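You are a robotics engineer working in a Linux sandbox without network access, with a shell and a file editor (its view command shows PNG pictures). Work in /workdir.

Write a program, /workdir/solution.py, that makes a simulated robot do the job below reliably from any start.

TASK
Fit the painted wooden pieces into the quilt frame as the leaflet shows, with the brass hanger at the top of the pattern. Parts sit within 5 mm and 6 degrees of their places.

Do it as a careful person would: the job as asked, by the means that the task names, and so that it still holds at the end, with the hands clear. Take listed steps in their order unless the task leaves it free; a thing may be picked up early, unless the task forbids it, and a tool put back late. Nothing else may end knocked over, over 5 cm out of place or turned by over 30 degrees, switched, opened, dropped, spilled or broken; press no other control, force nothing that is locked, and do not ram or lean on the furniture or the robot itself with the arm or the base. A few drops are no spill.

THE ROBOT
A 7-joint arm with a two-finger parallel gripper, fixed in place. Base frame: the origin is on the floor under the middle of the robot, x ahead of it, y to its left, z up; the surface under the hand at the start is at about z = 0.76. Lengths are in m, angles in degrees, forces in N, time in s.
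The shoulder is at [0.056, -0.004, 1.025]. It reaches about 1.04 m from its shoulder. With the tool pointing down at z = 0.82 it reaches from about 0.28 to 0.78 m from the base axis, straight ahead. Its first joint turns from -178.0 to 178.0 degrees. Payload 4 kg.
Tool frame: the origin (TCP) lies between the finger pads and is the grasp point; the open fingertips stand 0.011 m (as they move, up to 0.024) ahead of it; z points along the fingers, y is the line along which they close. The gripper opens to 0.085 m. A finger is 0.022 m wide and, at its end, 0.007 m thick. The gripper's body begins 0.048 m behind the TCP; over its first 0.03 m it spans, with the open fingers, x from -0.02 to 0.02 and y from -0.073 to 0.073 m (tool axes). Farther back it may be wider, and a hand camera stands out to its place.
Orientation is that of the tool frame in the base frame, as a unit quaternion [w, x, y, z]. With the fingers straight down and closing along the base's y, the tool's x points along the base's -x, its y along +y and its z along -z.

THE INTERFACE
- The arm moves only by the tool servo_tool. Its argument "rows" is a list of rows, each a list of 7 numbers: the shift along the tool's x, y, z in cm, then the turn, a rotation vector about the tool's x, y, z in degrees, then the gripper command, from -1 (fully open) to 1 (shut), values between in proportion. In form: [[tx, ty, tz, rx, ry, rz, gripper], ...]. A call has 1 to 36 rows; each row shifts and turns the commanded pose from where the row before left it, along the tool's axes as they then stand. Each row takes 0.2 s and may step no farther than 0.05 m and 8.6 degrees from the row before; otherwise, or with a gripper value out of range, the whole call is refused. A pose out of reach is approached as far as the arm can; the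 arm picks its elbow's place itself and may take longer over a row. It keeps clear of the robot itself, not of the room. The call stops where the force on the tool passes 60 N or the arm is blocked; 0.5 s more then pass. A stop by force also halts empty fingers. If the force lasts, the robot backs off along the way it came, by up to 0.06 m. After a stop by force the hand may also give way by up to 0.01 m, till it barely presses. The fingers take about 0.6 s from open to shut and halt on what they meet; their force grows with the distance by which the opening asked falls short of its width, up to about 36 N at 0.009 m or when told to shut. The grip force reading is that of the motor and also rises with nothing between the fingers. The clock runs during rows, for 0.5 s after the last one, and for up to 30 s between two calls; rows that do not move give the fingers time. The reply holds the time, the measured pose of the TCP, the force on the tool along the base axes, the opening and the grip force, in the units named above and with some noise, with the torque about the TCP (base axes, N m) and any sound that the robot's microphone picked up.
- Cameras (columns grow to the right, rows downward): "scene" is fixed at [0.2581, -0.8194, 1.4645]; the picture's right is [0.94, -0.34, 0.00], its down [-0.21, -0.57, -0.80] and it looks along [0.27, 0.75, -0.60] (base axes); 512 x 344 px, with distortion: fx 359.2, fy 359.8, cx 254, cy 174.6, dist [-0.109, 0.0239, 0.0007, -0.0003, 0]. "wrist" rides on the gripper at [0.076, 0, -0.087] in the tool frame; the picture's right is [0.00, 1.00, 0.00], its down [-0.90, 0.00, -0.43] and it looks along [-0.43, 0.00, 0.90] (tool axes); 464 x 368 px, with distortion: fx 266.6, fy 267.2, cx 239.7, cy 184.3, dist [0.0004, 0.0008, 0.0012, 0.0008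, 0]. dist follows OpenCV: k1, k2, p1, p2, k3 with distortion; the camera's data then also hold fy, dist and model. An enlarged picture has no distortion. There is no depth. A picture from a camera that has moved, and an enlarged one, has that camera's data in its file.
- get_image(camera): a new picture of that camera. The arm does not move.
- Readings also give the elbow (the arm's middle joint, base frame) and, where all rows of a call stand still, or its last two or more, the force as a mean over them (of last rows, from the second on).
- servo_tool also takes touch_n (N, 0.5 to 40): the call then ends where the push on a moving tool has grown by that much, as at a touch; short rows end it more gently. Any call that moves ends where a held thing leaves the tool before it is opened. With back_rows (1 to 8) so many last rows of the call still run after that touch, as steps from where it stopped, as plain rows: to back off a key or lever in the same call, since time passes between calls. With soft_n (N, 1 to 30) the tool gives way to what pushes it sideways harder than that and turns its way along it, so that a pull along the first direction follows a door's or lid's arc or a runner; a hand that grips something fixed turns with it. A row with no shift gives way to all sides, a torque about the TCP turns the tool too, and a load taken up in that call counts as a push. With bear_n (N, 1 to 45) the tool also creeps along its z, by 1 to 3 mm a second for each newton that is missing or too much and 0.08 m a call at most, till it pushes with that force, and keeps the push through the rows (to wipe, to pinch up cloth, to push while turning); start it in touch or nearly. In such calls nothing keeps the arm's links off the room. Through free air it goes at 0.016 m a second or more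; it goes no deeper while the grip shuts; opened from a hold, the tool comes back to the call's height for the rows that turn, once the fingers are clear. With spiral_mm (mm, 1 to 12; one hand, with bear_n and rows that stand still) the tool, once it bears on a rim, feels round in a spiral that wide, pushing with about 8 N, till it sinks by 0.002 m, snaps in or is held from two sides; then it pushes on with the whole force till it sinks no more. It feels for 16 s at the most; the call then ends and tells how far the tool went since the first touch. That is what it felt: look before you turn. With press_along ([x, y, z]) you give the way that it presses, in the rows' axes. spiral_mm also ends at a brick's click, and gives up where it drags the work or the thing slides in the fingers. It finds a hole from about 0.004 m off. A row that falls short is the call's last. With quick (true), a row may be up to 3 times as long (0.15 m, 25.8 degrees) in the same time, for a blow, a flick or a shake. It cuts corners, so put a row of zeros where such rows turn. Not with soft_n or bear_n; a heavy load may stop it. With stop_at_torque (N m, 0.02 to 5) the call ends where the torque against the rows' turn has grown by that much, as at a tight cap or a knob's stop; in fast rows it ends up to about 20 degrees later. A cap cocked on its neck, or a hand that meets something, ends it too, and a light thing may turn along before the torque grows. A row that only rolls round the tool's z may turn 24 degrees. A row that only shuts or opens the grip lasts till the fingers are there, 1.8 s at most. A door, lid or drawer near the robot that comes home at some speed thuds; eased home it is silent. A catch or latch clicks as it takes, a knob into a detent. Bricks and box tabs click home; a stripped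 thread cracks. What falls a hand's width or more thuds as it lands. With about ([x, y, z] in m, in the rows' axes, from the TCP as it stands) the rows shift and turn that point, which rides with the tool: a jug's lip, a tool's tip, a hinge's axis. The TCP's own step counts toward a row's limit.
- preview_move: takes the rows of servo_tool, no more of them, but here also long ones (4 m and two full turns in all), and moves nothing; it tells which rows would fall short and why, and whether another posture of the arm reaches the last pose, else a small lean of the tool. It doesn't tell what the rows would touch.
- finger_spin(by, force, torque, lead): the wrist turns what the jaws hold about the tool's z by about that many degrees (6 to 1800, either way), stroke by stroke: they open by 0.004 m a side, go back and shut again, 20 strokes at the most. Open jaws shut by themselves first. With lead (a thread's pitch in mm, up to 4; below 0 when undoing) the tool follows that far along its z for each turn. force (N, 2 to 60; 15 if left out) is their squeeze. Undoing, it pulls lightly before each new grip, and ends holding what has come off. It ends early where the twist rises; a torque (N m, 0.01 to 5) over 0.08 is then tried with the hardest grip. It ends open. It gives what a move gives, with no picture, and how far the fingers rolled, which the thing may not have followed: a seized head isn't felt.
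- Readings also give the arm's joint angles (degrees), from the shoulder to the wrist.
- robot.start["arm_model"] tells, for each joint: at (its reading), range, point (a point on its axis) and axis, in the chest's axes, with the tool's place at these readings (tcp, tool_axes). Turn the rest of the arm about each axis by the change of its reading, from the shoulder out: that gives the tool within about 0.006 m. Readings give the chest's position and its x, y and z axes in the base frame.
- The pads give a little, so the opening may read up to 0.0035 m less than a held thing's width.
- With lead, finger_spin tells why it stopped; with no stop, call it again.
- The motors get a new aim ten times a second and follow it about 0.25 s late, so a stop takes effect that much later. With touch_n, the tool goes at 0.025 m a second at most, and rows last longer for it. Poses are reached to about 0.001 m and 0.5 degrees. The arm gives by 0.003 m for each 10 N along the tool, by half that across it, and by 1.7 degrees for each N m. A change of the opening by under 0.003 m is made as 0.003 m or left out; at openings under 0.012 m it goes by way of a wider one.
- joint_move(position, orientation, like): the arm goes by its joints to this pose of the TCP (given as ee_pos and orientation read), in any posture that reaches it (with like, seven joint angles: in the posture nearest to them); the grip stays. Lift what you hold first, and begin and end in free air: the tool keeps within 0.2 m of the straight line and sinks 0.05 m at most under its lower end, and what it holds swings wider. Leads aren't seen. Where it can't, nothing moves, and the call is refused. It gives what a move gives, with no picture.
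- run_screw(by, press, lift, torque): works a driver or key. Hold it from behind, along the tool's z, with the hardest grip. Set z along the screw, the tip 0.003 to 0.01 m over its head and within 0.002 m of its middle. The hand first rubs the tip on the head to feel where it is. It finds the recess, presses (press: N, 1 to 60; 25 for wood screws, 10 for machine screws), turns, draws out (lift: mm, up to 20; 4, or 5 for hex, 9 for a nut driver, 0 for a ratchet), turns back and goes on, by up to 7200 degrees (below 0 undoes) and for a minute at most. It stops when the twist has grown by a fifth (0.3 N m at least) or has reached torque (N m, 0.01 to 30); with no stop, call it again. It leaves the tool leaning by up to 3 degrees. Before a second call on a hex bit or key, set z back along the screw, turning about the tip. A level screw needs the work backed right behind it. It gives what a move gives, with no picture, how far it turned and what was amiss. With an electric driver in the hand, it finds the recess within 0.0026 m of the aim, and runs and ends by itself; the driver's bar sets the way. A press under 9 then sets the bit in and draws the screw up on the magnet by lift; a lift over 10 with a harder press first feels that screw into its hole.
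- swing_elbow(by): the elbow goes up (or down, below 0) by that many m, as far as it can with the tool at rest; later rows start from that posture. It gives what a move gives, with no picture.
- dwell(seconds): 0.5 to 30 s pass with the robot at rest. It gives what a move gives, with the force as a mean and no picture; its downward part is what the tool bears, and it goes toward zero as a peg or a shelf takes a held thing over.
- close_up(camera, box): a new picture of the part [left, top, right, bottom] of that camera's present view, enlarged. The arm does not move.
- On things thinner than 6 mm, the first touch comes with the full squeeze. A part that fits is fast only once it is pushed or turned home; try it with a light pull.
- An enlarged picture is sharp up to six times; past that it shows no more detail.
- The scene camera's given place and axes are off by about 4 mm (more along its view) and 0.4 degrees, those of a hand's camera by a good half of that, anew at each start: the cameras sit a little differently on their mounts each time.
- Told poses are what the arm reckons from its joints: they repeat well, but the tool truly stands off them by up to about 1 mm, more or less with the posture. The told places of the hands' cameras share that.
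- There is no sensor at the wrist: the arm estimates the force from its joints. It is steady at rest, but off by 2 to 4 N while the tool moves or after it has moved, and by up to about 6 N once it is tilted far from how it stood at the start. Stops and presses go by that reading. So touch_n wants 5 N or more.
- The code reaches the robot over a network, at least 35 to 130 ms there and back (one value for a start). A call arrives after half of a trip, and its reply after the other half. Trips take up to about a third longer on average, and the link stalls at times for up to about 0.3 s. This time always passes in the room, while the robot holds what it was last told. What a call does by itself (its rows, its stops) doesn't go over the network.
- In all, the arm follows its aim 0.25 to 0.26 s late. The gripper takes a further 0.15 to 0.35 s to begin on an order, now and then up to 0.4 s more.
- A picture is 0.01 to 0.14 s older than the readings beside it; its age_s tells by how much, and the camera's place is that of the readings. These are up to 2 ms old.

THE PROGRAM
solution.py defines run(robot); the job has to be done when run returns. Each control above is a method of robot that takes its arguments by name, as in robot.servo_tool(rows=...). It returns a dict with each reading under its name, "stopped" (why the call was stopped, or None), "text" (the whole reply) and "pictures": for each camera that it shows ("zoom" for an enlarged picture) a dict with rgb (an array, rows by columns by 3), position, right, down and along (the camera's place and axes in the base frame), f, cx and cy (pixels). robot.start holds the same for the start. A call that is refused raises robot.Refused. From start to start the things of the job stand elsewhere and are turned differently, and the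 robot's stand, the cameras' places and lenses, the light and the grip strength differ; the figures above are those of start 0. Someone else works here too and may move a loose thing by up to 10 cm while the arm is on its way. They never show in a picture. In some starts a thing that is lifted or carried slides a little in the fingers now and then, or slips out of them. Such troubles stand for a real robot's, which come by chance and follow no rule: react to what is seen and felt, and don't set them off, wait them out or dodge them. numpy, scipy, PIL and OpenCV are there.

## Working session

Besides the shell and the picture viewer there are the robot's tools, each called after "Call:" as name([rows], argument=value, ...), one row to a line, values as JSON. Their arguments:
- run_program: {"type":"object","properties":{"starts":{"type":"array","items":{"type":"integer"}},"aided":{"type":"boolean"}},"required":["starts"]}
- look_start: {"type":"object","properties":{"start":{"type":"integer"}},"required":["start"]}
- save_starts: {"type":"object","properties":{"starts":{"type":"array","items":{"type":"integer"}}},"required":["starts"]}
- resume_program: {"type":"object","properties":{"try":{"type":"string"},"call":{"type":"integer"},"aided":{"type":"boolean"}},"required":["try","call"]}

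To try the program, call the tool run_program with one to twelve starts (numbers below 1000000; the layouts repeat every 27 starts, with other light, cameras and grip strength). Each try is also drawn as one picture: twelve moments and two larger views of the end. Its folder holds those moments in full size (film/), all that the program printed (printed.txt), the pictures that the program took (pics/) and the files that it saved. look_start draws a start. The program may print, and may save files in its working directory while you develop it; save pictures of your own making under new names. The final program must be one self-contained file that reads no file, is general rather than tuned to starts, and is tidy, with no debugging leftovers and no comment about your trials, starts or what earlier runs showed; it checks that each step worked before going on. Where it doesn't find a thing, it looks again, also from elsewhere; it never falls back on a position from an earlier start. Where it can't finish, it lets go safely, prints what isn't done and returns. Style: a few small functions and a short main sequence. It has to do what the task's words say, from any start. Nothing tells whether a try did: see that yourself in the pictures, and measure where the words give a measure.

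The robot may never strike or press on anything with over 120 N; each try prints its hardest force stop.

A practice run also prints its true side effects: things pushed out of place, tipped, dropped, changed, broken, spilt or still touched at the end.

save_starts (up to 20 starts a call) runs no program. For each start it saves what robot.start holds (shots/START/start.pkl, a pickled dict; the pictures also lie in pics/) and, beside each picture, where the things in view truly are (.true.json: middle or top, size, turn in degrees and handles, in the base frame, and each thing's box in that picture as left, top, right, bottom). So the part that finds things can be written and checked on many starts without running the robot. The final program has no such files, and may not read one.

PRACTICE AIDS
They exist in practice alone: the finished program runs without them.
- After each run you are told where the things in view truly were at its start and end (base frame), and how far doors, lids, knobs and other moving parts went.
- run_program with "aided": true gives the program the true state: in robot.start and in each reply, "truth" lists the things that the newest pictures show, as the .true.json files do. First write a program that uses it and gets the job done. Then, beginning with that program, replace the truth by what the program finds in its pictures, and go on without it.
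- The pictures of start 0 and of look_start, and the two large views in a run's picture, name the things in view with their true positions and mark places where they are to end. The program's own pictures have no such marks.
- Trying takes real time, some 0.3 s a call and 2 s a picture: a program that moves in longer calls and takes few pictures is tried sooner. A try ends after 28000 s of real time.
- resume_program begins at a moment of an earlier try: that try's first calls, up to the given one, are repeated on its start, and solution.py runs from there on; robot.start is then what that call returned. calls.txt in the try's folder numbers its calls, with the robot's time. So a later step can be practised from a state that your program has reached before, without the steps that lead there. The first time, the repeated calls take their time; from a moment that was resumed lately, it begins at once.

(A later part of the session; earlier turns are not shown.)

```bash
cd /workdir && cat src/1_model.py src/2_vision.py
```

```text
"""Fit the painted wooden pieces into the quilt frame, step by step as the leaflet shows.

Board, frame and pieces are boxes whose edges are fitted to pictures from the hand's camera.
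A piece that lies on its side, askew or far off is first laid flat on the board. From there it
goes into the frame one end first and is slid outward against its neighbour.
"""
import itertools
from collections import namedtuple

import cv2
import numpy as np
from scipy.spatial.transform import Rotation

# ---------------------------------------------------------------- geometry

UP = np.array([0.0, 0.0, 1.0])
DOWN = np.diag([1.0, -1.0, -1.0])
SIGNS = np.array(list(itertools.product((-1, 1), repeat=3)), float)
Box = namedtuple("Box", "pose half")


def turn(axis, degrees):
    """Rotation about a unit vector, or about the axis named 'x', 'y' or 'z'."""
    axis = np.eye(3)["xyz".index(axis)] if isinstance(axis, str) else np.asarray(axis, float)
    return rotation_from(axis * np.radians(degrees))


def rotation_from(vector):
    return cv2.Rodrigues(np.asarray(vector, float))[0]


def rotation_vector(rotation):
    return Rotation.from_matrix(rotation).as_rotvec()


def swing(first, second):
    """Rotation vector of the shortest turn from one unit vector to another."""
    axis = np.cross(first, second)
    return unit(axis) * np.arctan2(np.linalg.norm(axis), first @ second)


def unit(vector):
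    return vector / (np.linalg.norm(vector) + 1e-12)


def heading(vector):
    return np.degrees(np.arctan2(vector[1], vector[0]))


def wrap(degrees):
    return (degrees + 180) % 360 - 180


def pose(position=(0, 0, 0), rotation=np.eye(3)):
    result = np.eye(4)
    result[:3, :3], result[:3, 3] = rotation, position
    return result


def inverse(p):
    return pose(-p[:3, :3].T @ p[:3, 3], p[:3, :3].T)


def shifted(p, shift):
    return pose(p[:3, 3] + shift, p[:3, :3])


def backed(p, length):
    return shifted(p, -length * p[:3, 2])


def turned_about(point, rotation):
    return pose(point - rotation @ point, rotation)


def apply(p, points):
    return np.asarray(points, float) @ p[:3, :3].T + p[:3, 3]


def distance(first, second):
    """Metres and degrees between two poses."""
    change = inverse(first) @ second
    return np.linalg.norm(change[:3, 3]), np.degrees(np.linalg.norm(rotation_vector(change[:3, :3])))


def corners(box):
    return apply(box.pose, SIGNS * box.half)


def underside(box):
    return box.pose[2, 3] - abs(box.pose[2, :3]) @ box.half


def span(base, xs, ys, zs):
    """The box that covers these ranges of the axes of the pose `base`."""
    ranges = np.array([xs, ys, zs], float)
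    return Box(base @ pose(ranges.mean(1)), abs(ranges[:, 1] - ranges[:, 0]) / 2)


def moved(p, boxes):
    return [Box(p @ box.pose, box.half) for box in boxes]


def gaps(first, second, far=0.04):
    """Clearance, up to `far`, between each box of one list and each of another; below 0 in overlap."""
    (pa, ha), (pb, hb) = (map(np.array, zip(*boxes)) for boxes in (first, second))
    apart = pa[:, None, :3, 3] - pb[None, :, :3, 3]
    outside = np.maximum(abs(np.einsum("abi,bij->abj", apart, pb[:, :3, :3])) - hb, 0)
    a, b = np.nonzero(np.linalg.norm(outside, axis=-1) < np.linalg.norm(ha, axis=1)[:, None] + far)
    ra, rb = pa[a, :3, :3], pb[b, :3, :3]
    crossed = np.cross(ra.swapaxes(1, 2)[:, :, None], rb.swapaxes(1, 2)[:, None]).reshape(-1, 9, 3)
    length = np.linalg.norm(crossed, axis=-1, keepdims=True)
    crossed = np.where(length > 1e-3, crossed / (length + 1e-12), UP)
    axes = np.concatenate([ra.swapaxes(1, 2), rb.swapaxes(1, 2), crossed], 1)
    free = abs(axes @ apart[a, b, :, None]) - abs(axes @ ra) @ ha[a, :, None] - abs(axes @ rb) @ hb[b, :, None]
    result = np.full(apart.shape[:2], far)
    result[a, b] = np.minimum(free.max((1, 2)), far)
    return result


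# ---------------------------------------------------------------- the job and the hand

CELL, PLAY, CHAMFER = 0.026, 0.0003, 0.0012
DESK_Z, BOARD_Z, FLOOR_Z, RIM_Z = 0.760, 0.772, 0.789, 0.795
BOARD_HALF = np.array([0.15, 0.385, 0.006])
FRAME_HALF, TRAY_HALF = 0.111, 0.0912
PAD_HALF, WIDEST = 0.011, 0.085

# The leaflet's steps: colour, length in cells, height, middle in cells (toward the hanger,
# to the left) and the side of the frame that the piece is laid against.
TOP, LEFT, BOTTOM, RIGHT, MIDDLE = (1, 0), (0, 1), (-1, 0), (0, -1), (0, 0)
LEAFLET = [
    ("long brown strip", "brown", 7, 0.014, (0, 3), LEFT),
    ("short brown strip", "brown", 6, 0.014, (-3, -0.5), BOTTOM),
    ("long cream strip", "cream", 6, 0.014, (0.5, -3), RIGHT),
    ("short cream strip", "cream", 5, 0.014, (3, 0), TOP),
    ("long blue strip", "blue", 5, 0.021, (0, 2), LEFT),
    ("short blue strip", "blue", 4, 0.021, (-2, -0.5), BOTTOM),
    ("long orange strip", "orange", 4, 0.021, (0.5, -2), RIGHT),
    ("short orange strip", "orange", 3, 0.021, (2, 0), TOP),
    ("long teal strip", "teal", 3, 0.031, (0, 1), LEFT),
    ("short teal strip", "teal", 2, 0.031, (-1, -0.5), BOTTOM),
    ("long yellow strip", "yellow", 2, 0.031, (0.5, -1), RIGHT),
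    ("short yellow strip", "yellow", 1, 0.031, (1, 0), TOP),
    ("red center block", "red", 1, 0.040, (0, 0), MIDDLE),
]


class Piece:
    """A wooden piece: x runs along it, and z is its height as it lies in the frame."""

    def __init__(self, name, colour, cells, height, middle, side):
        self.name, self.colour = name, colour
        self.half = np.array([cells * CELL - PLAY, CELL - PLAY, height]) / 2
        self.outward = np.array([*side, 0.0])
        middle = np.array([*middle, 0]) * CELL
        ring = 3 - round(middle @ self.outward / CELL)
        snug = TRAY_HALF - (2 * ring + 1) * self.half[1] - middle @ self.outward
        self.place = pose(middle + snug * self.outward + UP * height / 2, turn("z", heading(side) - 90))
        self.pose, self.matches, self.seated = None, [], False

    @property
    def box(self):
        return Box(self.pose, self.half)

    def symmetries(self):
        """The turns that leave the upright piece as it is."""
        step = 90 if self.half[0] == self.half[1] else 180
        return [pose(rotation=turn("z", a) @ turn("x", b)) for a in range(0, 360, step) for b in (0, 180)]


def frame_boxes(frame):
    """Base and rails; the frame's pose is the middle of its floor, with x toward the hanger."""
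    out, rail, up = (-FRAME_HALF, FRAME_HALF), (TRAY_HALF, FRAME_HALF), (0, RIM_Z - FLOOR_Z)
    rails = [span(frame @ pose(rotation=turn("z", a)), rail, out, up) for a in (0, 90, 180, 270)]
    return [span(frame, out, out, (BOARD_Z - FLOOR_Z, 0))] + rails


def tip_ahead(opening):
    """How far the fingertips stand ahead of the TCP: they swing on 57 mm links."""
    return 0.0242 - 0.057 + np.sqrt(0.057 ** 2 - (opening / 2 - 0.0055) ** 2)


def hand_boxes(opening):
    """The hand's bulk in tool axes: pads, fingers and links in pairs, then body, camera and wrist."""
    tip, y = tip_ahead(opening), opening / 2
    joint, knuckle = y + 0.031, y / 4 + 0.063
    finger = [((-PAD_HALF, PAD_HALF), (y, y + 0.0075), (tip - 0.040, tip)),
              ((-0.008, 0.008), (y, y + 0.0135), (tip - 0.040, tip - 0.004)),
              ((-0.014, 0.014), (y, joint), (tip - 0.058, tip - 0.038)),
              ((-0.020, 0.020), (y, (joint + knuckle) / 2), (-0.075, tip - 0.058))]
    body = [((-0.020, 0.020), (-knuckle, knuckle), (-0.095, min(tip - 0.078, -0.048))),
            ((-0.040, 0.040), (-0.040, 0.040), (-0.130, -0.075)),
            ((-0.066, 0.000), (-0.020, 0.020), (-0.135, -0.080)),
            ((0.060, 0.105), (-0.020, 0.020), (-0.135, -0.078)),
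            ((0.000, 0.090), (-0.050, 0.050), (-0.200, -0.130)),
            ((-0.048, 0.048), (-0.048, 0.048), (-0.360, -0.130))]
    boxes = [span(np.eye(4), xs, side * np.array(ys), zs) for xs, ys, zs in finger for side in (1, -1)]
    return boxes + [span(np.eye(4), *ranges) for ranges in body]


# ---------------------------------------------------------------- pictures

# Hue in degrees and saturation of each paint, as the ranges in which it is fully believed.
PAINT = {"brown": ((12, 27), (0.30, 0.58)), "cream": ((-60, 300), (0.0, 0.26)),
         "blue": ((215, 232), (0.40, 0.95)), "orange": ((17, 36), (0.52, 1.0)),
         "teal": ((168, 194), (0.42, 1.0)), "yellow": ((40, 61), (0.45, 1.0)),
         "red": ((-8, 10), (0.50, 1.0))}
THIN = 4.5
Edges = namedtuple("Edges", "points along face1 face2 widths chamfer weight line")


def window(values, low, high, soft):
    return np.clip(1 + np.minimum(values - low, high - values) / soft, 0, 1)


def sample(image, pixels):
    flat = np.ascontiguousarray(pixels, np.float32).reshape(-1, 2)
    rows = np.resize(flat, (len(flat) // 1024 + 1, 1024, 2))
    values = cv2.remap(image, rows, None, cv2.INTER_LINEAR)
    return values.reshape(-1, *image.shape[2:])[:len(flat)].reshape(pixels.shape[:-1] + image.shape[2:])


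class View:
    """A picture with its camera, its edge strengths and the part that the hand leaves free."""

    def __init__(self, picture, hand=(), mount=None, balance=np.ones(3)):
        self.rgb, self.balance = picture["rgb"], balance
        axes = np.array([picture["right"], picture["down"], picture["along"]]).T
        self.told = pose(picture["position"], Rotation.from_matrix(axes).as_matrix())
        self.camera = self.told if mount is None else self.told @ mount
        self.focal = np.array([picture["f"], picture.get("fy", picture["f"])])
        self.middle = np.array([picture["cx"], picture["cy"]])
        self.dist = picture.get("dist", np.zeros(5))
        lab = cv2.cvtColor(cv2.GaussianBlur(self.rgb.astype(np.float32) / 255, (0, 0), 0.6), cv2.COLOR_RGB2Lab)
        gx, gy = (cv2.Scharr(lab, -1, *d, scale=1 / 32) for d in ((1, 0), (0, 1)))
        self.tensor = np.dstack([(gx * gx).sum(2), (gx * gy).sum(2), (gy * gy).sum(2)])
        self.free = np.zeros(self.rgb.shape[:2], np.float32)
        self.free[3:-3, 3:-3] = 1
        for box in hand[:8]:
            outline = cv2.convexHull(self.project(corners(box)).round().astype(np.int32))
            cv2.fillConvexPoly(self.free, outline, 0)
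        if hand:
            self.free[-16:] = 0
        self.free = cv2.erode(self.free, np.ones((7, 7)))
        self.paints = {}

    def project(self, points):
        local = (points - self.camera[:3, 3]) @ self.camera[:3, :3]
        x, y = np.moveaxis(local[..., :2] / np.maximum(local[..., 2:], 0.005), -1, 0)
        k1, k2, p1, p2, k3 = self.dist
        r2 = np.minimum(x * x + y * y, 1.5)
        gain = 1 + r2 * (k1 + r2 * (k2 + r2 * k3)) + 2 * (p1 * np.clip(y, -2, 2) + p2 * np.clip(x, -2, 2))
        return np.stack([x * gain + p2 * r2, y * gain + p1 * r2], -1) * self.focal + self.middle

    def sees(self, points):
        return sample(self.free, self.project(points))

    def paint(self, colour):
        """Three maps: whether a pixel may be of this paint, how strongly so, and edges along such pixels."""
        if colour not in self.paints:
            rgb = cv2.GaussianBlur(self.rgb.astype(np.float32) / 255, (0, 0), 0.8)
            hue, sat, value = cv2.split(cv2.cvtColor((rgb / self.balance).astype(np.float32), cv2.COLOR_RGB2HSV))
            hues, sats = PAINT[colour]
            glare = window(rgb.max(2), 0.99, 1, 0.05)
            may = window((hue + 60) % 360 - 60, hues[0], hues[1] + 6 * glare, 7)
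            may *= window(sat, sats[0] - 0.12 * glare, sats[1], 0.14)
            may *= window(value, 0.12, 0.62 if colour == "brown" else 2, 0.15)
            strength = {"brown": np.clip(2.2 * (0.85 - value), 0, 1), "cream": np.clip(2 * value - 0.9, 0, 1),
                        "orange": 2 * sat * value - 0.3}.get(colour, 1)
            edge = cv2.dilate(self.tensor[..., 0] + self.tensor[..., 2], np.ones((3, 3)))
            outline = edge / (edge + 9) * cv2.dilate(may, np.ones((5, 5)))
            self.paints[colour] = np.dstack([may, may * strength, outline]).astype(np.float32)
        return self.paints[colour]


def hidden(points, eye, boxes):
    """Which points lie behind one of the boxes, seen from the eye."""
    result = np.zeros(points.shape[:-1], bool)
    for box in boxes:
        start = (eye - box.pose[:3, 3]) @ box.pose[:3, :3]
        rays = (points - eye) @ box.pose[:3, :3] + 1e-12
        a, b = (-box.half - start) / rays, (box.half - start) / rays
        enter, leave = np.minimum(a, b).max(-1), np.maximum(a, b).min(-1)
        result |= (enter < leave - 0.002) & (enter < 0.99) & (leave > 0)
    return result


def box_edges(half, chamfer=CHAMFER, spacing=0.012):
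    rows = []
    for line, (a, sb, sc) in enumerate(itertools.product(range(3), (-1, 1), (-1, 1))):
        along, face1, face2 = np.roll(np.eye(3), -a, 0) * [[1], [sb], [sc]]
        count, widths = max(4, int(2 * half[a] / spacing)), 2 * abs(np.array([face2, face1])) @ half
        for t in np.linspace(-1, 1, count) * (1 - 1.2 / count):
            point = (t * along + face1 + face2) * half
            rows.append((point, along, face1, face2, widths, chamfer, (4 / count) ** 0.4, line))
    return Edges(*map(np.array, zip(*rows)))


def frame_edges():
    """Rim and foot of the frame's outer and inner walls."""
    rows = []
    for side in range(4):
        out, along, _ = turn("z", 90 * side).T
        rim, foot = UP * (RIM_Z - FLOOR_Z), UP * (BOARD_Z - FLOOR_Z)
        for t in np.linspace(-0.95, 0.95, 30):
            outer, inner = (out + t * along) * FRAME_HALF, (out + t * along) * TRAY_HALF
            rows += [(outer + rim, along, UP, out, (1, 1), 0.001, 1, 3 * side),
                     (outer + foot, along, -UP, out, (1, RIM_Z - BOARD_Z), 0, 1, 3 * side),
                     (inner + rim, along, UP, -out, (1, 1), 0.001, 1, 3 * side + 1),
                     (inner, along, -UP, -out, (1, 1), 0, 1, 3 * side + 2)]
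    return Edges(*map(np.array, zip(*rows)))


def match_edges(view, edges, poses, reach, colour=None, blockers=(), crease=0.4):
    """Search the picture for each visible edge point of a model, at each of several poses.

    Gives per point: the pose and point it belongs to, its place, its pixel shift per metre
    across the edge, the offset found in pixels, how clear the edge is, and its weight."""
    eye, axes = view.camera[:3, 3], view.camera[:3, :3]
    rotations = poses[:, :3, :3].swapaxes(1, 2)
    to_eye = np.einsum("hij,hj->hi", rotations, eye - poses[:, :3, 3])[:, None] - edges.points
    facing1, facing2 = (to_eye * edges.face1).sum(-1), (to_eye * edges.face2).sum(-1)
    front1, front2 = facing1 > 0, facing2 > 0
    on_face1 = np.where(front1 & front2, 0.5, front1 == (facing1 + facing2 < 0))[..., None]
    points = edges.points - edges.chamfer[:, None] * (on_face1 * edges.face2 + (1 - on_face1) * edges.face1)
    points = points @ rotations + poses[:, None, :3, 3]
    weight = np.where(front1 & front2, crease, 1.0 * (front1 | front2)) * edges.weight
    h, n = np.nonzero(weight)
    keep = (view.sees(points[h, n]) > 0.99) & ~hidden(points[h, n], eye, blockers)
    h, n = h[keep], n[keep]
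    points, outline = points[h, n], front1[h, n] != front2[h, n]

    pixels = view.project(points)
    local = (points - eye) @ axes
    tangent = view.project(points + 0.001 * np.einsum("ni,nij->nj", edges.along[n], rotations[h])) - pixels
    length = np.linalg.norm(tangent, axis=1, keepdims=True) + 1e-9
    tangent /= length
    normal = tangent[:, ::-1] * [1, -1]
    slope = np.c_[normal, -(normal * local[:, :2]).sum(1) / local[:, 2]] @ axes.T * view.focal[0] / local[:, 2:]
    away = np.einsum("ni,nij->nj", (edges.face1 + edges.face2)[n], rotations[h])
    flip = np.where((slope * away).sum(1, keepdims=True) < 0, -1, 1)
    normal, slope = normal * flip, slope * flip

    # The two edges of a face that is seen nearly edge-on merge into one, anywhere between them.
    widths = edges.widths[n] * abs(np.einsum("nki,nij,nj->nk", np.stack([edges.face2, edges.face1], 1)[n],
                                             rotations[h], slope))
    narrow = np.where(np.c_[front1[h, n], front2[h, n]], widths, np.inf).min(1)
    slack = np.where(narrow < THIN, narrow / 2, 0)
    weight = weight[h, n] * (outline | (narrow >= THIN))

    steps = np.arange(-reach - 2, reach + 3)
    spots = pixels[:, None] + (steps - slack[:, None])[..., None] * normal[:, None]
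    tensor = sum(sample(view.tensor, spots + t * tangent[:, None]) for t in (-1.5, 1.5)) / 2
    across = (tensor * np.c_[normal[:, 0] ** 2, 2 * normal.prod(1), normal[:, 1] ** 2][:, None]).sum(-1)
    strength = np.sqrt(abs(across)) - 0.6 * np.sqrt(abs(tensor[..., 0] + tensor[..., 2] - across))
    before, at, after = strength[:, :-2], strength[:, 1:-1], strength[:, 2:]
    clear = np.maximum(at, 0) ** 2 / (at ** 2 + 2.0 ** 2) * ((at >= before) & (at >= after))
    if colour:
        inside, outside = (sample(view.paint(colour), spots[:, 1:-1] + (t[:, None] * normal)[:, None])
                           for t in (-2 - slack, 2.5 + slack))
        leaves = np.clip(0.6 + 2 * (inside[..., 1] - outside[..., 1]), 0.5, 1)
        clear *= (0.2 + 0.8 * inside[..., 0]) * np.where(outline[:, None], leaves, outside[..., 0])
    best = np.argmax(clear * np.exp(-0.5 * (steps[1:-1] / (reach + slack[:, None])) ** 2), 1)
    before, at, after, clear = (x[np.arange(len(best)), best] for x in (before, at, after, clear))
    offset = steps[best + 1] + np.clip(0.5 * (after - before) / (2 * at - before - after + 1e-6), -0.5, 0.5)
    offset -= 0.7 * np.clip(offset, -slack, slack)
    upright = np.minimum(1, length[:, 0] * local[:, 2] / (0.0005 * view.focal[0]))
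    return h, n, points, slope, offset, clear, weight * upright


def fit(views, edges, poses, freedom, reaches, axes=np.eye(3), blur=0.8, **matching):
    """Slide each pose onto the edges in the views. `freedom` is how far it may shift (m) and
    turn (rad) in the given axes. Gives the poses and their scores, from 0 to 1."""
    start, poses = np.array(poses), np.array(poses)
    count, basis = len(poses), np.kron(np.eye(2), axes)
    prior = basis @ (np.eye(6) / np.broadcast_to(freedom, (count, 6))[:, None] ** 2) @ basis.T
    for step, reach in enumerate(reaches):
        found = [match_edges(view, edges, poses, reach, **matching) for view in views]
        h, n, points, slope, offset, clear, weight = map(np.concatenate, zip(*found))
        if step == len(reaches) - 1:
            break
        rows = np.c_[slope, np.cross(points - poses[h, :3, 3], slope)]
        moved = np.c_[poses[:, :3, 3] - start[:, :3, 3],
                      rotation_vector(poses[:, :3, :3] @ start[:, :3, :3].swapaxes(1, 2))]
        change = np.zeros((count, 6))
        for scale in (reach, 0.3 * reach):
            w = weight * clear / (1 + ((offset - (rows * change[h]).sum(1)) / scale) ** 2) / scale
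            terms = (rows * w[:, None])[:, :, None] * np.c_[rows, offset][:, None]
            sums = np.stack([np.bincount(h, t, count) for t in terms.reshape(-1, 42).T], 1).reshape(count, 6, 7)
            change = np.linalg.solve(sums[..., :6] + prior, sums[..., 6:] - prior @ moved[..., None])[..., 0]
        poses[:, :3, 3] += change[:, :3]
        poses[:, :3, :3] = Rotation.from_rotvec(change[:, 3:]).as_matrix() @ poses[:, :3, :3]
    slots, support = h * 12 + edges.line[n], weight * clear * np.exp(-0.5 * (offset / blur) ** 2)
    seen, met = (np.bincount(slots, w, count * 12).reshape(count, 12) for w in (weight, support))
    missing = ((seen - met / 0.3) / (seen + 1.5)).max(1).clip(0, 1)
    return poses, met.sum(1) / (seen.sum(1) + 4) * (1 - 0.5 * missing)
```

```bash
cd /workdir && cat src/3_find.py src/4_scene.py
```

```text
# ---------------------------------------------------------------- finding things

FLAT = (0.03, 0.03, 1e-5, 1e-5, 1e-5, 0.5)
FREE = (0.03, 0.03, 0.01, 0.3, 0.3, 0.5)
FACES_UP = (np.eye(3), turn("x", 90), turn("y", 90))
BOARD_GREY = np.array([0.98, 1.01, 1.01])
LEAFLET_HALF = np.array([0.163, 0.21, 0.002])
LEAFLET_STAND = pose([0.273, 0.118, 0.1205], turn("y", -54))


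def ground_grid(base, xs, ys, step, z):
    x, y = np.meshgrid(np.arange(*xs, step), np.arange(*ys, step), indexing="ij")
    points = apply(base, np.dstack([x, y, 0 * x]))
    points[..., 2] = z
    return points


def best_matches(picture, step, template, reach, angles, count):
    """Cells and angles at which template(x, y), a map of weights, fits a plan view best."""
    x, y = np.meshgrid(*[np.arange(-int(reach / step), int(reach / step) + 1) * step] * 2, indexing="ij")
    scores = []
    for a in np.radians(angles):
        weights = template(x * np.cos(a) + y * np.sin(a), y * np.cos(a) - x * np.sin(a))
        scores.append(cv2.filter2D(picture, -1, weights.astype(np.float32), borderType=cv2.BORDER_CONSTANT))
    best, angle, matches = np.max(scores, 0), np.argmax(scores, 0), []
    for _ in range(count):
        cell = np.unravel_index(best.argmax(), best.shape)
        matches.append((best[cell], cell, angles[angle[cell]]))
        way = turn("z", matches[-1][2])[1::-1, 0] * reach / step / 2
        ends = (tuple(map(int, cell[::-1] + t * way)) for t in (-1, 1))
        cv2.line(best, *ends, -1e9, int(0.03 / step))
    return matches


def wood_map(views, points):
    """Plan view: 1 on wood, -1 on grey and 0 where nothing was seen."""
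    total, seen = 0, 1e-3
    for view in views:
        red, _, blue = np.moveaxis(sample(view.rgb, view.project(points)) / view.balance, -1, 0)
        total += view.sees(points) * np.clip(((red - blue) / (red + blue + 10) - 0.17) / 0.07, -1, 1)
        seen += view.sees(points)
    return (total / seen).astype(np.float32)


def spot_board(view):
    """Rough pose of the board: grey on wood, with the frame on its left half and x to the back."""
    def template(x, y):
        on = (abs(x) < BOARD_HALF[0]) & (abs(y) < BOARD_HALF[1])
        around = (abs(x) < BOARD_HALF[0] + 0.04) & (abs(y) < BOARD_HALF[1] + 0.04)
        frame = (abs(x) < FRAME_HALF) & (abs(y - BOARD_HALF[1] / 2 + 0.02) < FRAME_HALF)
        return np.where(on, 2 * frame - 1, 1.5 * around)

    points = ground_grid(np.eye(4), (-0.2, 1.2), (-1.1, 1.1), 0.005, BOARD_Z)
    wood = wood_map([view], points)
    patches = cv2.morphologyEx(np.uint8(wood > 0), cv2.MORPH_OPEN, np.ones((3, 3)))
    outline = max(cv2.findContours(patches, cv2.RETR_EXTERNAL, cv2.CHAIN_APPROX_SIMPLE)[0], key=cv2.contourArea)
    wood *= cv2.fillConvexPoly(np.zeros_like(wood), cv2.convexHull(outline), 1)
    (_, cell, angle), = best_matches(wood, 0.005, template, 0.47, np.arange(-100, 101, 2), 1)
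    return pose(points[cell], turn("z", angle))


def fit_board(views, board):
    edges = box_edges(BOARD_HALF, 0)
    edges = Edges(*(x[edges.points[:, 2] > 0.005] for x in edges))
    top = pose(-UP * BOARD_HALF[2])
    starts = [board @ pose((x, y, 0)) @ top for x in (-0.012, 0, 0.012) for y in (-0.012, 0, 0.012)]
    poses, scores = fit(views, edges, starts, FLAT, (12, 8, 5, 3, 2, 2))
    return poses[scores.argmax()] @ inverse(top)


def white_balance(views, board):
    """The camera's colour cast, from the grey of the board."""
    points = ground_grid(board, (-0.13, 0.13), (-0.36, 0.03), 0.006, BOARD_Z)
    colours = np.vstack([sample(view.rgb, view.project(points))[view.sees(points) > 0.99] for view in views])
    colours = (colours + 1.0) / (colours + 1.0).mean(1, keepdims=True)
    return np.median(colours[np.ptp(colours, axis=1) < 0.45], 0) / BOARD_GREY


def fit_leaflet(views, board):
    starts = [board @ pose((x, y, 0)) @ LEAFLET_STAND for x in (-0.012, 0, 0.012) for y in (-0.015, 0, 0.015)]
    poses, scores = fit(views, box_edges(LEAFLET_HALF, 0), starts, FLAT, (10, 6, 4, 3, 2), crease=0)
    return poses[scores.argmax()]


def spot_frame(views, board):
    """The frame, a wooden square on the board, turned so that x points to its hanger."""
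    def template(x, y):
        size = np.maximum(abs(x), abs(y))
        return np.select([size < TRAY_HALF, size < FRAME_HALF, size < FRAME_HALF + 0.02], [0.2, 1, -1])

    points = ground_grid(board, (-0.16, 0.16), (-0.4, 0.4), 0.004, RIM_Z)
    (_, cell, angle), = best_matches(wood_map(views, points), 0.004, template, 0.19, np.arange(0, 90, 3), 1)
    frame = pose([*points[cell][:2], FLOOR_Z], board[:3, :3] @ turn("z", angle))
    starts = [frame @ pose((x, y, 0)) for x in (-0.008, 0, 0.008) for y in (-0.008, 0, 0.008)]
    poses, scores = fit(views, frame_edges(), starts, FLAT, (8, 5, 3, 2, 2), crease=0)
    return facing_hanger(views, poses[scores.argmax()]), scores.max()


def calibrate(views, frame):
    """Where the hand's camera truly sits, from views of the frame taken all around it."""
    edges, found = frame_edges(), np.zeros(11)
    prior = np.diag(1 / np.array([1, 1, 1] + [0.001] * 3 + [0.0015] * 3 + [0.5, 0.5]) ** 2)
    for reach in (8, 6, 4, 3, 2, 2, 2):
        mount = pose(found[3:6], Rotation.from_rotvec(found[6:9]).as_matrix())
        fitted = pose(frame[:3, 3] + [*found[:2], 0], turn("z", np.degrees(found[2])) @ frame[:3, :3])
        normal, wish = prior.copy(), -prior @ found
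        for view in views:
            view.camera = view.told @ mount
            eye, axes = view.camera[:3, 3], view.camera[:3, :3]
            _, n, points, slope, offset, clear, weight = match_edges(view, edges, fitted[None], reach, crease=0)
            blur = np.eye(2)[np.minimum(edges.line[n] % 3, 1)]
            rows = np.c_[slope[:, :2], np.cross(points - fitted[:3, 3], slope)[:, 2],
                         -slope @ axes, -np.cross(points - eye, slope) @ axes, blur]
            offset = offset - blur @ found[9:]
            w = weight * clear / (1 + (offset / (0.3 * reach)) ** 2)
            normal += rows.T @ (rows * w[:, None])
            wish += rows.T @ (w * offset)
        found += np.linalg.solve(normal, wish)
    return mount


def brass_beyond(views, frame):
    """How much of a brass loop shows outside the rail that the frame's x points to."""
    points = ground_grid(frame, (FRAME_HALF + 0.003, FRAME_HALF + 0.036), (-0.026, 0.026), 0.001, FLOOR_Z - 0.008)
    brass, seen = 0, 1
    for view in views:
        rgb = (sample(view.rgb, view.project(points)) / view.balance / 255).astype(np.float32)
        hue, sat, _ = cv2.split(cv2.cvtColor(rgb, cv2.COLOR_RGB2HSV))
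        brass += (view.sees(points) * window(hue, 35, 60, 4) * window(sat, 0.35, 1, 0.1)).sum()
        seen += view.sees(points).sum()
    return brass / seen


def facing_hanger(views, frame):
    turned = [frame @ pose(rotation=turn("z", a)) for a in (0, 90, 180, 270)]
    return max(turned, key=lambda f: brass_beyond(views, f))


def spot_piece(views, piece, points, fixtures, step=0.003, count=4):
    """Places in a plan view, with headings, where the piece's paint or its outline stands out."""
    def band(x, y, near, far):
        outside = np.maximum(abs(x) - piece.half[0], abs(y) - piece.half[1])
        inside = (outside > near) & (outside < far)
        return inside / inside.sum()

    seen = [view.sees(points) for view in views]
    plan = sum(s[..., None] * sample(view.paint(piece.colour), view.project(points)) for s, view in zip(seen, views))
    for box in fixtures:
        plan[(abs(apply(inverse(box.pose), points)) < box.half).all(-1)] = 0
    _, paint, outline = np.moveaxis(plan / (sum(seen)[..., None] + 0.01), -1, 0).copy()
    reach, angles = piece.half[0] + 0.025, np.arange(0, 180, 7.5)
    matches = best_matches(paint, step, lambda x, y: band(x, y, -1, 0) - band(x, y, 0.003, 0.014), reach, angles, count)
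    matches += best_matches(outline, step, lambda x, y: band(x, y, -0.004, 0.004) - band(x, y, 0.008, 0.016) / 2
                            - band(x, y, -1, -0.007) / 2, reach, angles, count)
    spots = []
    for score, cell, angle in matches:
        if score > 0.06 and all(np.linalg.norm(points[cell] - other) > 0.008 for other, _ in spots):
            spots.append((points[cell], heading(points[1, 0] - points[0, 0]) + angle))
    return spots


def resting(half, position, rotation, support):
    return pose([*position[:2], support + abs(rotation[2]) @ half], rotation)


def levelled(rotation):
    """The nearest rotation with a face down, and how many degrees away it is."""
    axis = abs(rotation[2]).argmax()
    normal = rotation[:, axis] * np.sign(rotation[2, axis])
    tilt = swing(normal, UP)
    return rotation_from(tilt) @ rotation, np.degrees(np.linalg.norm(tilt))


def guesses(piece, position, yaw, support, thorough=False):
    """Ways in which the piece may lie about a place: on any face, or leaning."""
    stubby, pitch = piece.half[0] < 0.03, np.degrees(0.007 / max(piece.half[0], 0.02))
    leans = [(0, 0), (0, -30), (0, 30), (-pitch, 0), (pitch, 0)]
    if thorough:
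        leans = list(itertools.product((0, -pitch, pitch), (0, -15, 15, -33, 33)))
    yaws = yaw + (np.arange(0, 180, 22.5) if stubby else np.array([-3, 3]))
    return [resting(piece.half, position, turn("z", a) @ turn("y", b) @ turn("x", c) @ face,
                    max(support - 0.006 * bool(b or c), DESK_Z))
            for a in yaws for b, c in leans for face in FACES_UP[:3 if stubby else 2]]


def steadiness(piece, poses, solids):
    """Whether the piece could rest in each of these poses: in no solid, and on two if it leans."""
    nearest = np.sort(gaps([Box(p, piece.half) for p in poses], solids), axis=1)
    leans = np.array([levelled(p[:3, :3])[1] > 0.5 for p in poses])
    propped = 0.5 + 0.42 * window(nearest[:, 1], -1, 0.002, 0.004)
    return window(nearest[:, 0], -0.002, 0.002, 0.008) * np.where(leans, propped, 1)


def fit_piece(views, piece, starts, scene):
    """The best pose near the starts in which the piece can rest, and its score."""
    edges, solids = box_edges(piece.half), scene.solids(piece)
    poses, scores = fit(views, edges, starts, FREE, (9, 6, 4, 3, 2), colour=piece.colour)
    poses = [starts[0], *poses[np.argsort(-scores)[:8]]]
    flat = [resting(piece.half, p[:3, 3], levelled(p[:3, :3])[0], scene.support(p[:3, 3], piece)) for p in poses]
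    near = [b for b, gap in zip(solids, gaps([Box(p, piece.half) for p in poses], solids).min(0)) if gap < 0.03]
    poses, scores = fit(views, edges, flat + poses, [FLAT] * len(flat) + [FREE] * len(poses),
                        (4, 3, 2, 2, 2), colour=piece.colour, blockers=near)
    scores *= steadiness(piece, poses, solids)
    return poses[scores.argmax()], scores.max()


def refit_piece(views, piece, scene):
    """Fit the piece about its last known pose, however it may have come to lie there."""
    middle = piece.pose[:3, 3]
    length = piece.pose[:3, 0] if abs(piece.pose[2, 0]) < 0.7 else piece.pose[:3, 1]
    starts = guesses(piece, middle, heading(length), scene.support(middle, piece), thorough=True)
    return fit_piece(views, piece, [piece.pose] + starts, scene)


def search_piece(views, piece, scene, area):
    """Poses at which the piece may lie in an area, a grid of points 3 mm apart; the best first."""
    found = []
    for position, yaw in spot_piece(views, piece, area, scene.fixtures()):
        seeing = [view for view in views if view.sees(position[None])[0] > 0.5]
        if seeing and gaps([Box(pose(position), np.zeros(3))], scene.fixtures()).min() > 0:
            starts = guesses(piece, position, yaw, scene.support(position, piece))
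            found.append(fit_piece(seeing, piece, starts, scene))
    return sorted(found, key=lambda f: -f[1])


def painted(views, piece, blockers):
    """The share of the upright piece's top that shows its paint."""
    grid = itertools.product(np.linspace(-0.85, 0.85, 15), (-0.6, 0, 0.6), [1])
    points, paint, seen = apply(piece.pose, np.array(list(grid)) * piece.half), 0, 1
    for view in views:
        visible = view.sees(points) * ~hidden(points, view.camera[:3, 3], blockers)
        paint += visible @ sample(view.paint(piece.colour)[..., 0], view.project(points))
        seen += visible.sum()
    return paint / seen


def fit_frame(views, scene, load=()):
    """The frame's pose near its last known one, and its score."""
    starts = [scene.frame @ pose((x, y, 0)) for x in (0, -0.003, 0.003) for y in (0, -0.003, 0.003)]
    blockers = grown([p.box for p in scene.pieces if p.seated] + list(load), 0.003)
    poses, scores = fit(views, frame_edges(), starts, np.array(FLAT) / 15, (5, 3, 2, 2, 2), crease=0, blockers=blockers)
    return poses[scores.argmax()], scores.max()


def fit_held(view, piece, tool, held, trust):
    """How the piece sits in the fingers. It counts as slid only if that fits `trust` times better."""
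    pads = UP * tip_ahead(CELL)
    starts = [tool @ pose((x, 0, z)) @ turned_about(pads, turn("y", a)) @ held
              for x in (0, -0.006, 0.006) for z in (0, 0.004) for a in (0, -8, 8)]
    firm, loose = (0.0002, 0.0003, 0.0001, 0.002, 0.002, 0.005), (0.003, 0.0003, 0.0005, 0.002, 0.05, 0.005)
    poses, scores = fit([view], box_edges(piece.half, spacing=0.005), starts[:1] + starts,
                        [firm] + [loose] * len(starts), (8, 5, 3, 2, 2), axes=tool[:3, :3], colour=piece.colour,
                        blur=1.6)
    best = np.argmax(scores * np.r_[trust, np.ones(len(starts))])
    return inverse(tool) @ poses[best], scores[best]


# ---------------------------------------------------------------- the desk

# The things beside the board that the hand keeps clear of: their turn, and their ranges of
# x, y and z from the middle of the board's top.
DESK_THINGS = [
    (0, (0.165, 0.215), (-0.272, -0.118), (-0.012, 0.003)),    # coin sorter: foot,
    (0, (0.150, 0.180), (-0.202, -0.188), (-0.012, 0.008)),    # knob,
    (0, (0.178, 0.215), (-0.250, -0.140), (-0.012, 0.085)),    # tubes,
    (0, (0.205, 0.310), (-0.274, -0.116), (-0.012, 0.085)),    # body,
    (0, (0.190, 0.310), (-0.274, -0.116), (0.085, 0.170)),     # hopper
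    (0, (0.225, 0.265), (-0.332, -0.270), (0.035, 0.105)),     # and crank
    (0, (0.170, 0.390), (-0.700, -0.430), (-0.012, 0.094)),    # pile of papers
    (8, (0.089, 0.295), (-0.690, -0.417), (0.093, 0.103)),     # and the magazine on top
    (0, (0.123, 0.355), (0.450, 0.620), (-0.012, 0.003)),      # stapler: plate
    (0, (0.270, 0.360), (0.470, 0.580), (-0.012, 0.050)),      # and arm
]


def grown(boxes, margin):
    return [Box(box.pose, box.half + margin) for box in boxes]


class Scene:
    """What is known of the desk: board, frame, pieces, leaflet and the things around them."""

    def __init__(self, board):
        self.board, self.frame = board, None
        self.leaflet = board @ LEAFLET_STAND
        self.pieces = [Piece(*row) for row in LEAFLET]

    def ground(self):
        desk = span(np.eye(4), (-2, 2), (-2, 2), (0, DESK_Z))
        return [desk, Box(shifted(self.board, -UP * BOARD_HALF[2]), BOARD_HALF)]

    def fixtures(self):
        things = [span(self.board @ pose(rotation=turn("z", a)), *ranges) for a, *ranges in DESK_THINGS]
        return things + [Box(self.leaflet @ pose(-UP * 0.06), LEAFLET_HALF + UP * 0.06)]

    def quilt(self, without=None):
        if self.frame is None:
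            return []
        return frame_boxes(self.frame) + [p.box for p in self.pieces if p.seated and p is not without]

    def loose(self, without=None):
        return [p for p in self.pieces if p.pose is not None and not p.seated and p is not without]

    def solids(self, without=None):
        return self.ground() + self.fixtures() + self.quilt(without) + [p.box for p in self.loose(without)]

    def obstacles(self, without=None, margin=0.005, loose=True):
        """The solids, each grown by the room that the hand leaves it."""
        others = [p.box for p in self.loose(without) if loose]
        return (grown(self.ground(), 0.0015) + grown(self.fixtures(), margin)
                + grown(self.quilt(without), 0.0005) + grown(others, 0.002))

    def support(self, point, without=None):
        """Height of the surface that something at this point would lie on."""
        column = [Box(pose([*point[:2], 1]), np.array([0, 0, 1]))]
        boxes = self.ground() + self.quilt(without)
        return max(corners(box)[:, 2].max() for box, gap in zip(boxes, gaps(column, boxes)[0]) if gap <= 0)

    def move_frame(self, frame):
        for piece in self.pieces:
            if piece.seated:
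                piece.pose = frame @ piece.place
        self.frame = frame

    def wall(self, piece, point):
        """Height of what stands at a point of the frame when it is this piece's turn."""
        for other in self.pieces[:self.pieces.index(piece)]:
            if (abs(apply(inverse(other.place), point)) < other.half + 0.002)[:2].all():
                return 2 * other.half[2]
        return RIM_Z - FLOOR_Z if abs(point[:2]).max() > TRAY_HALF else 0

    def standing_out(self, piece):
        """How far the piece stands out over its neighbours at the sides."""
        sides = apply(piece.place, [[0, -CELL, 0], [0, CELL, 0]])
        return 2 * piece.half[2] - max(self.wall(piece, side) for side in sides)
```

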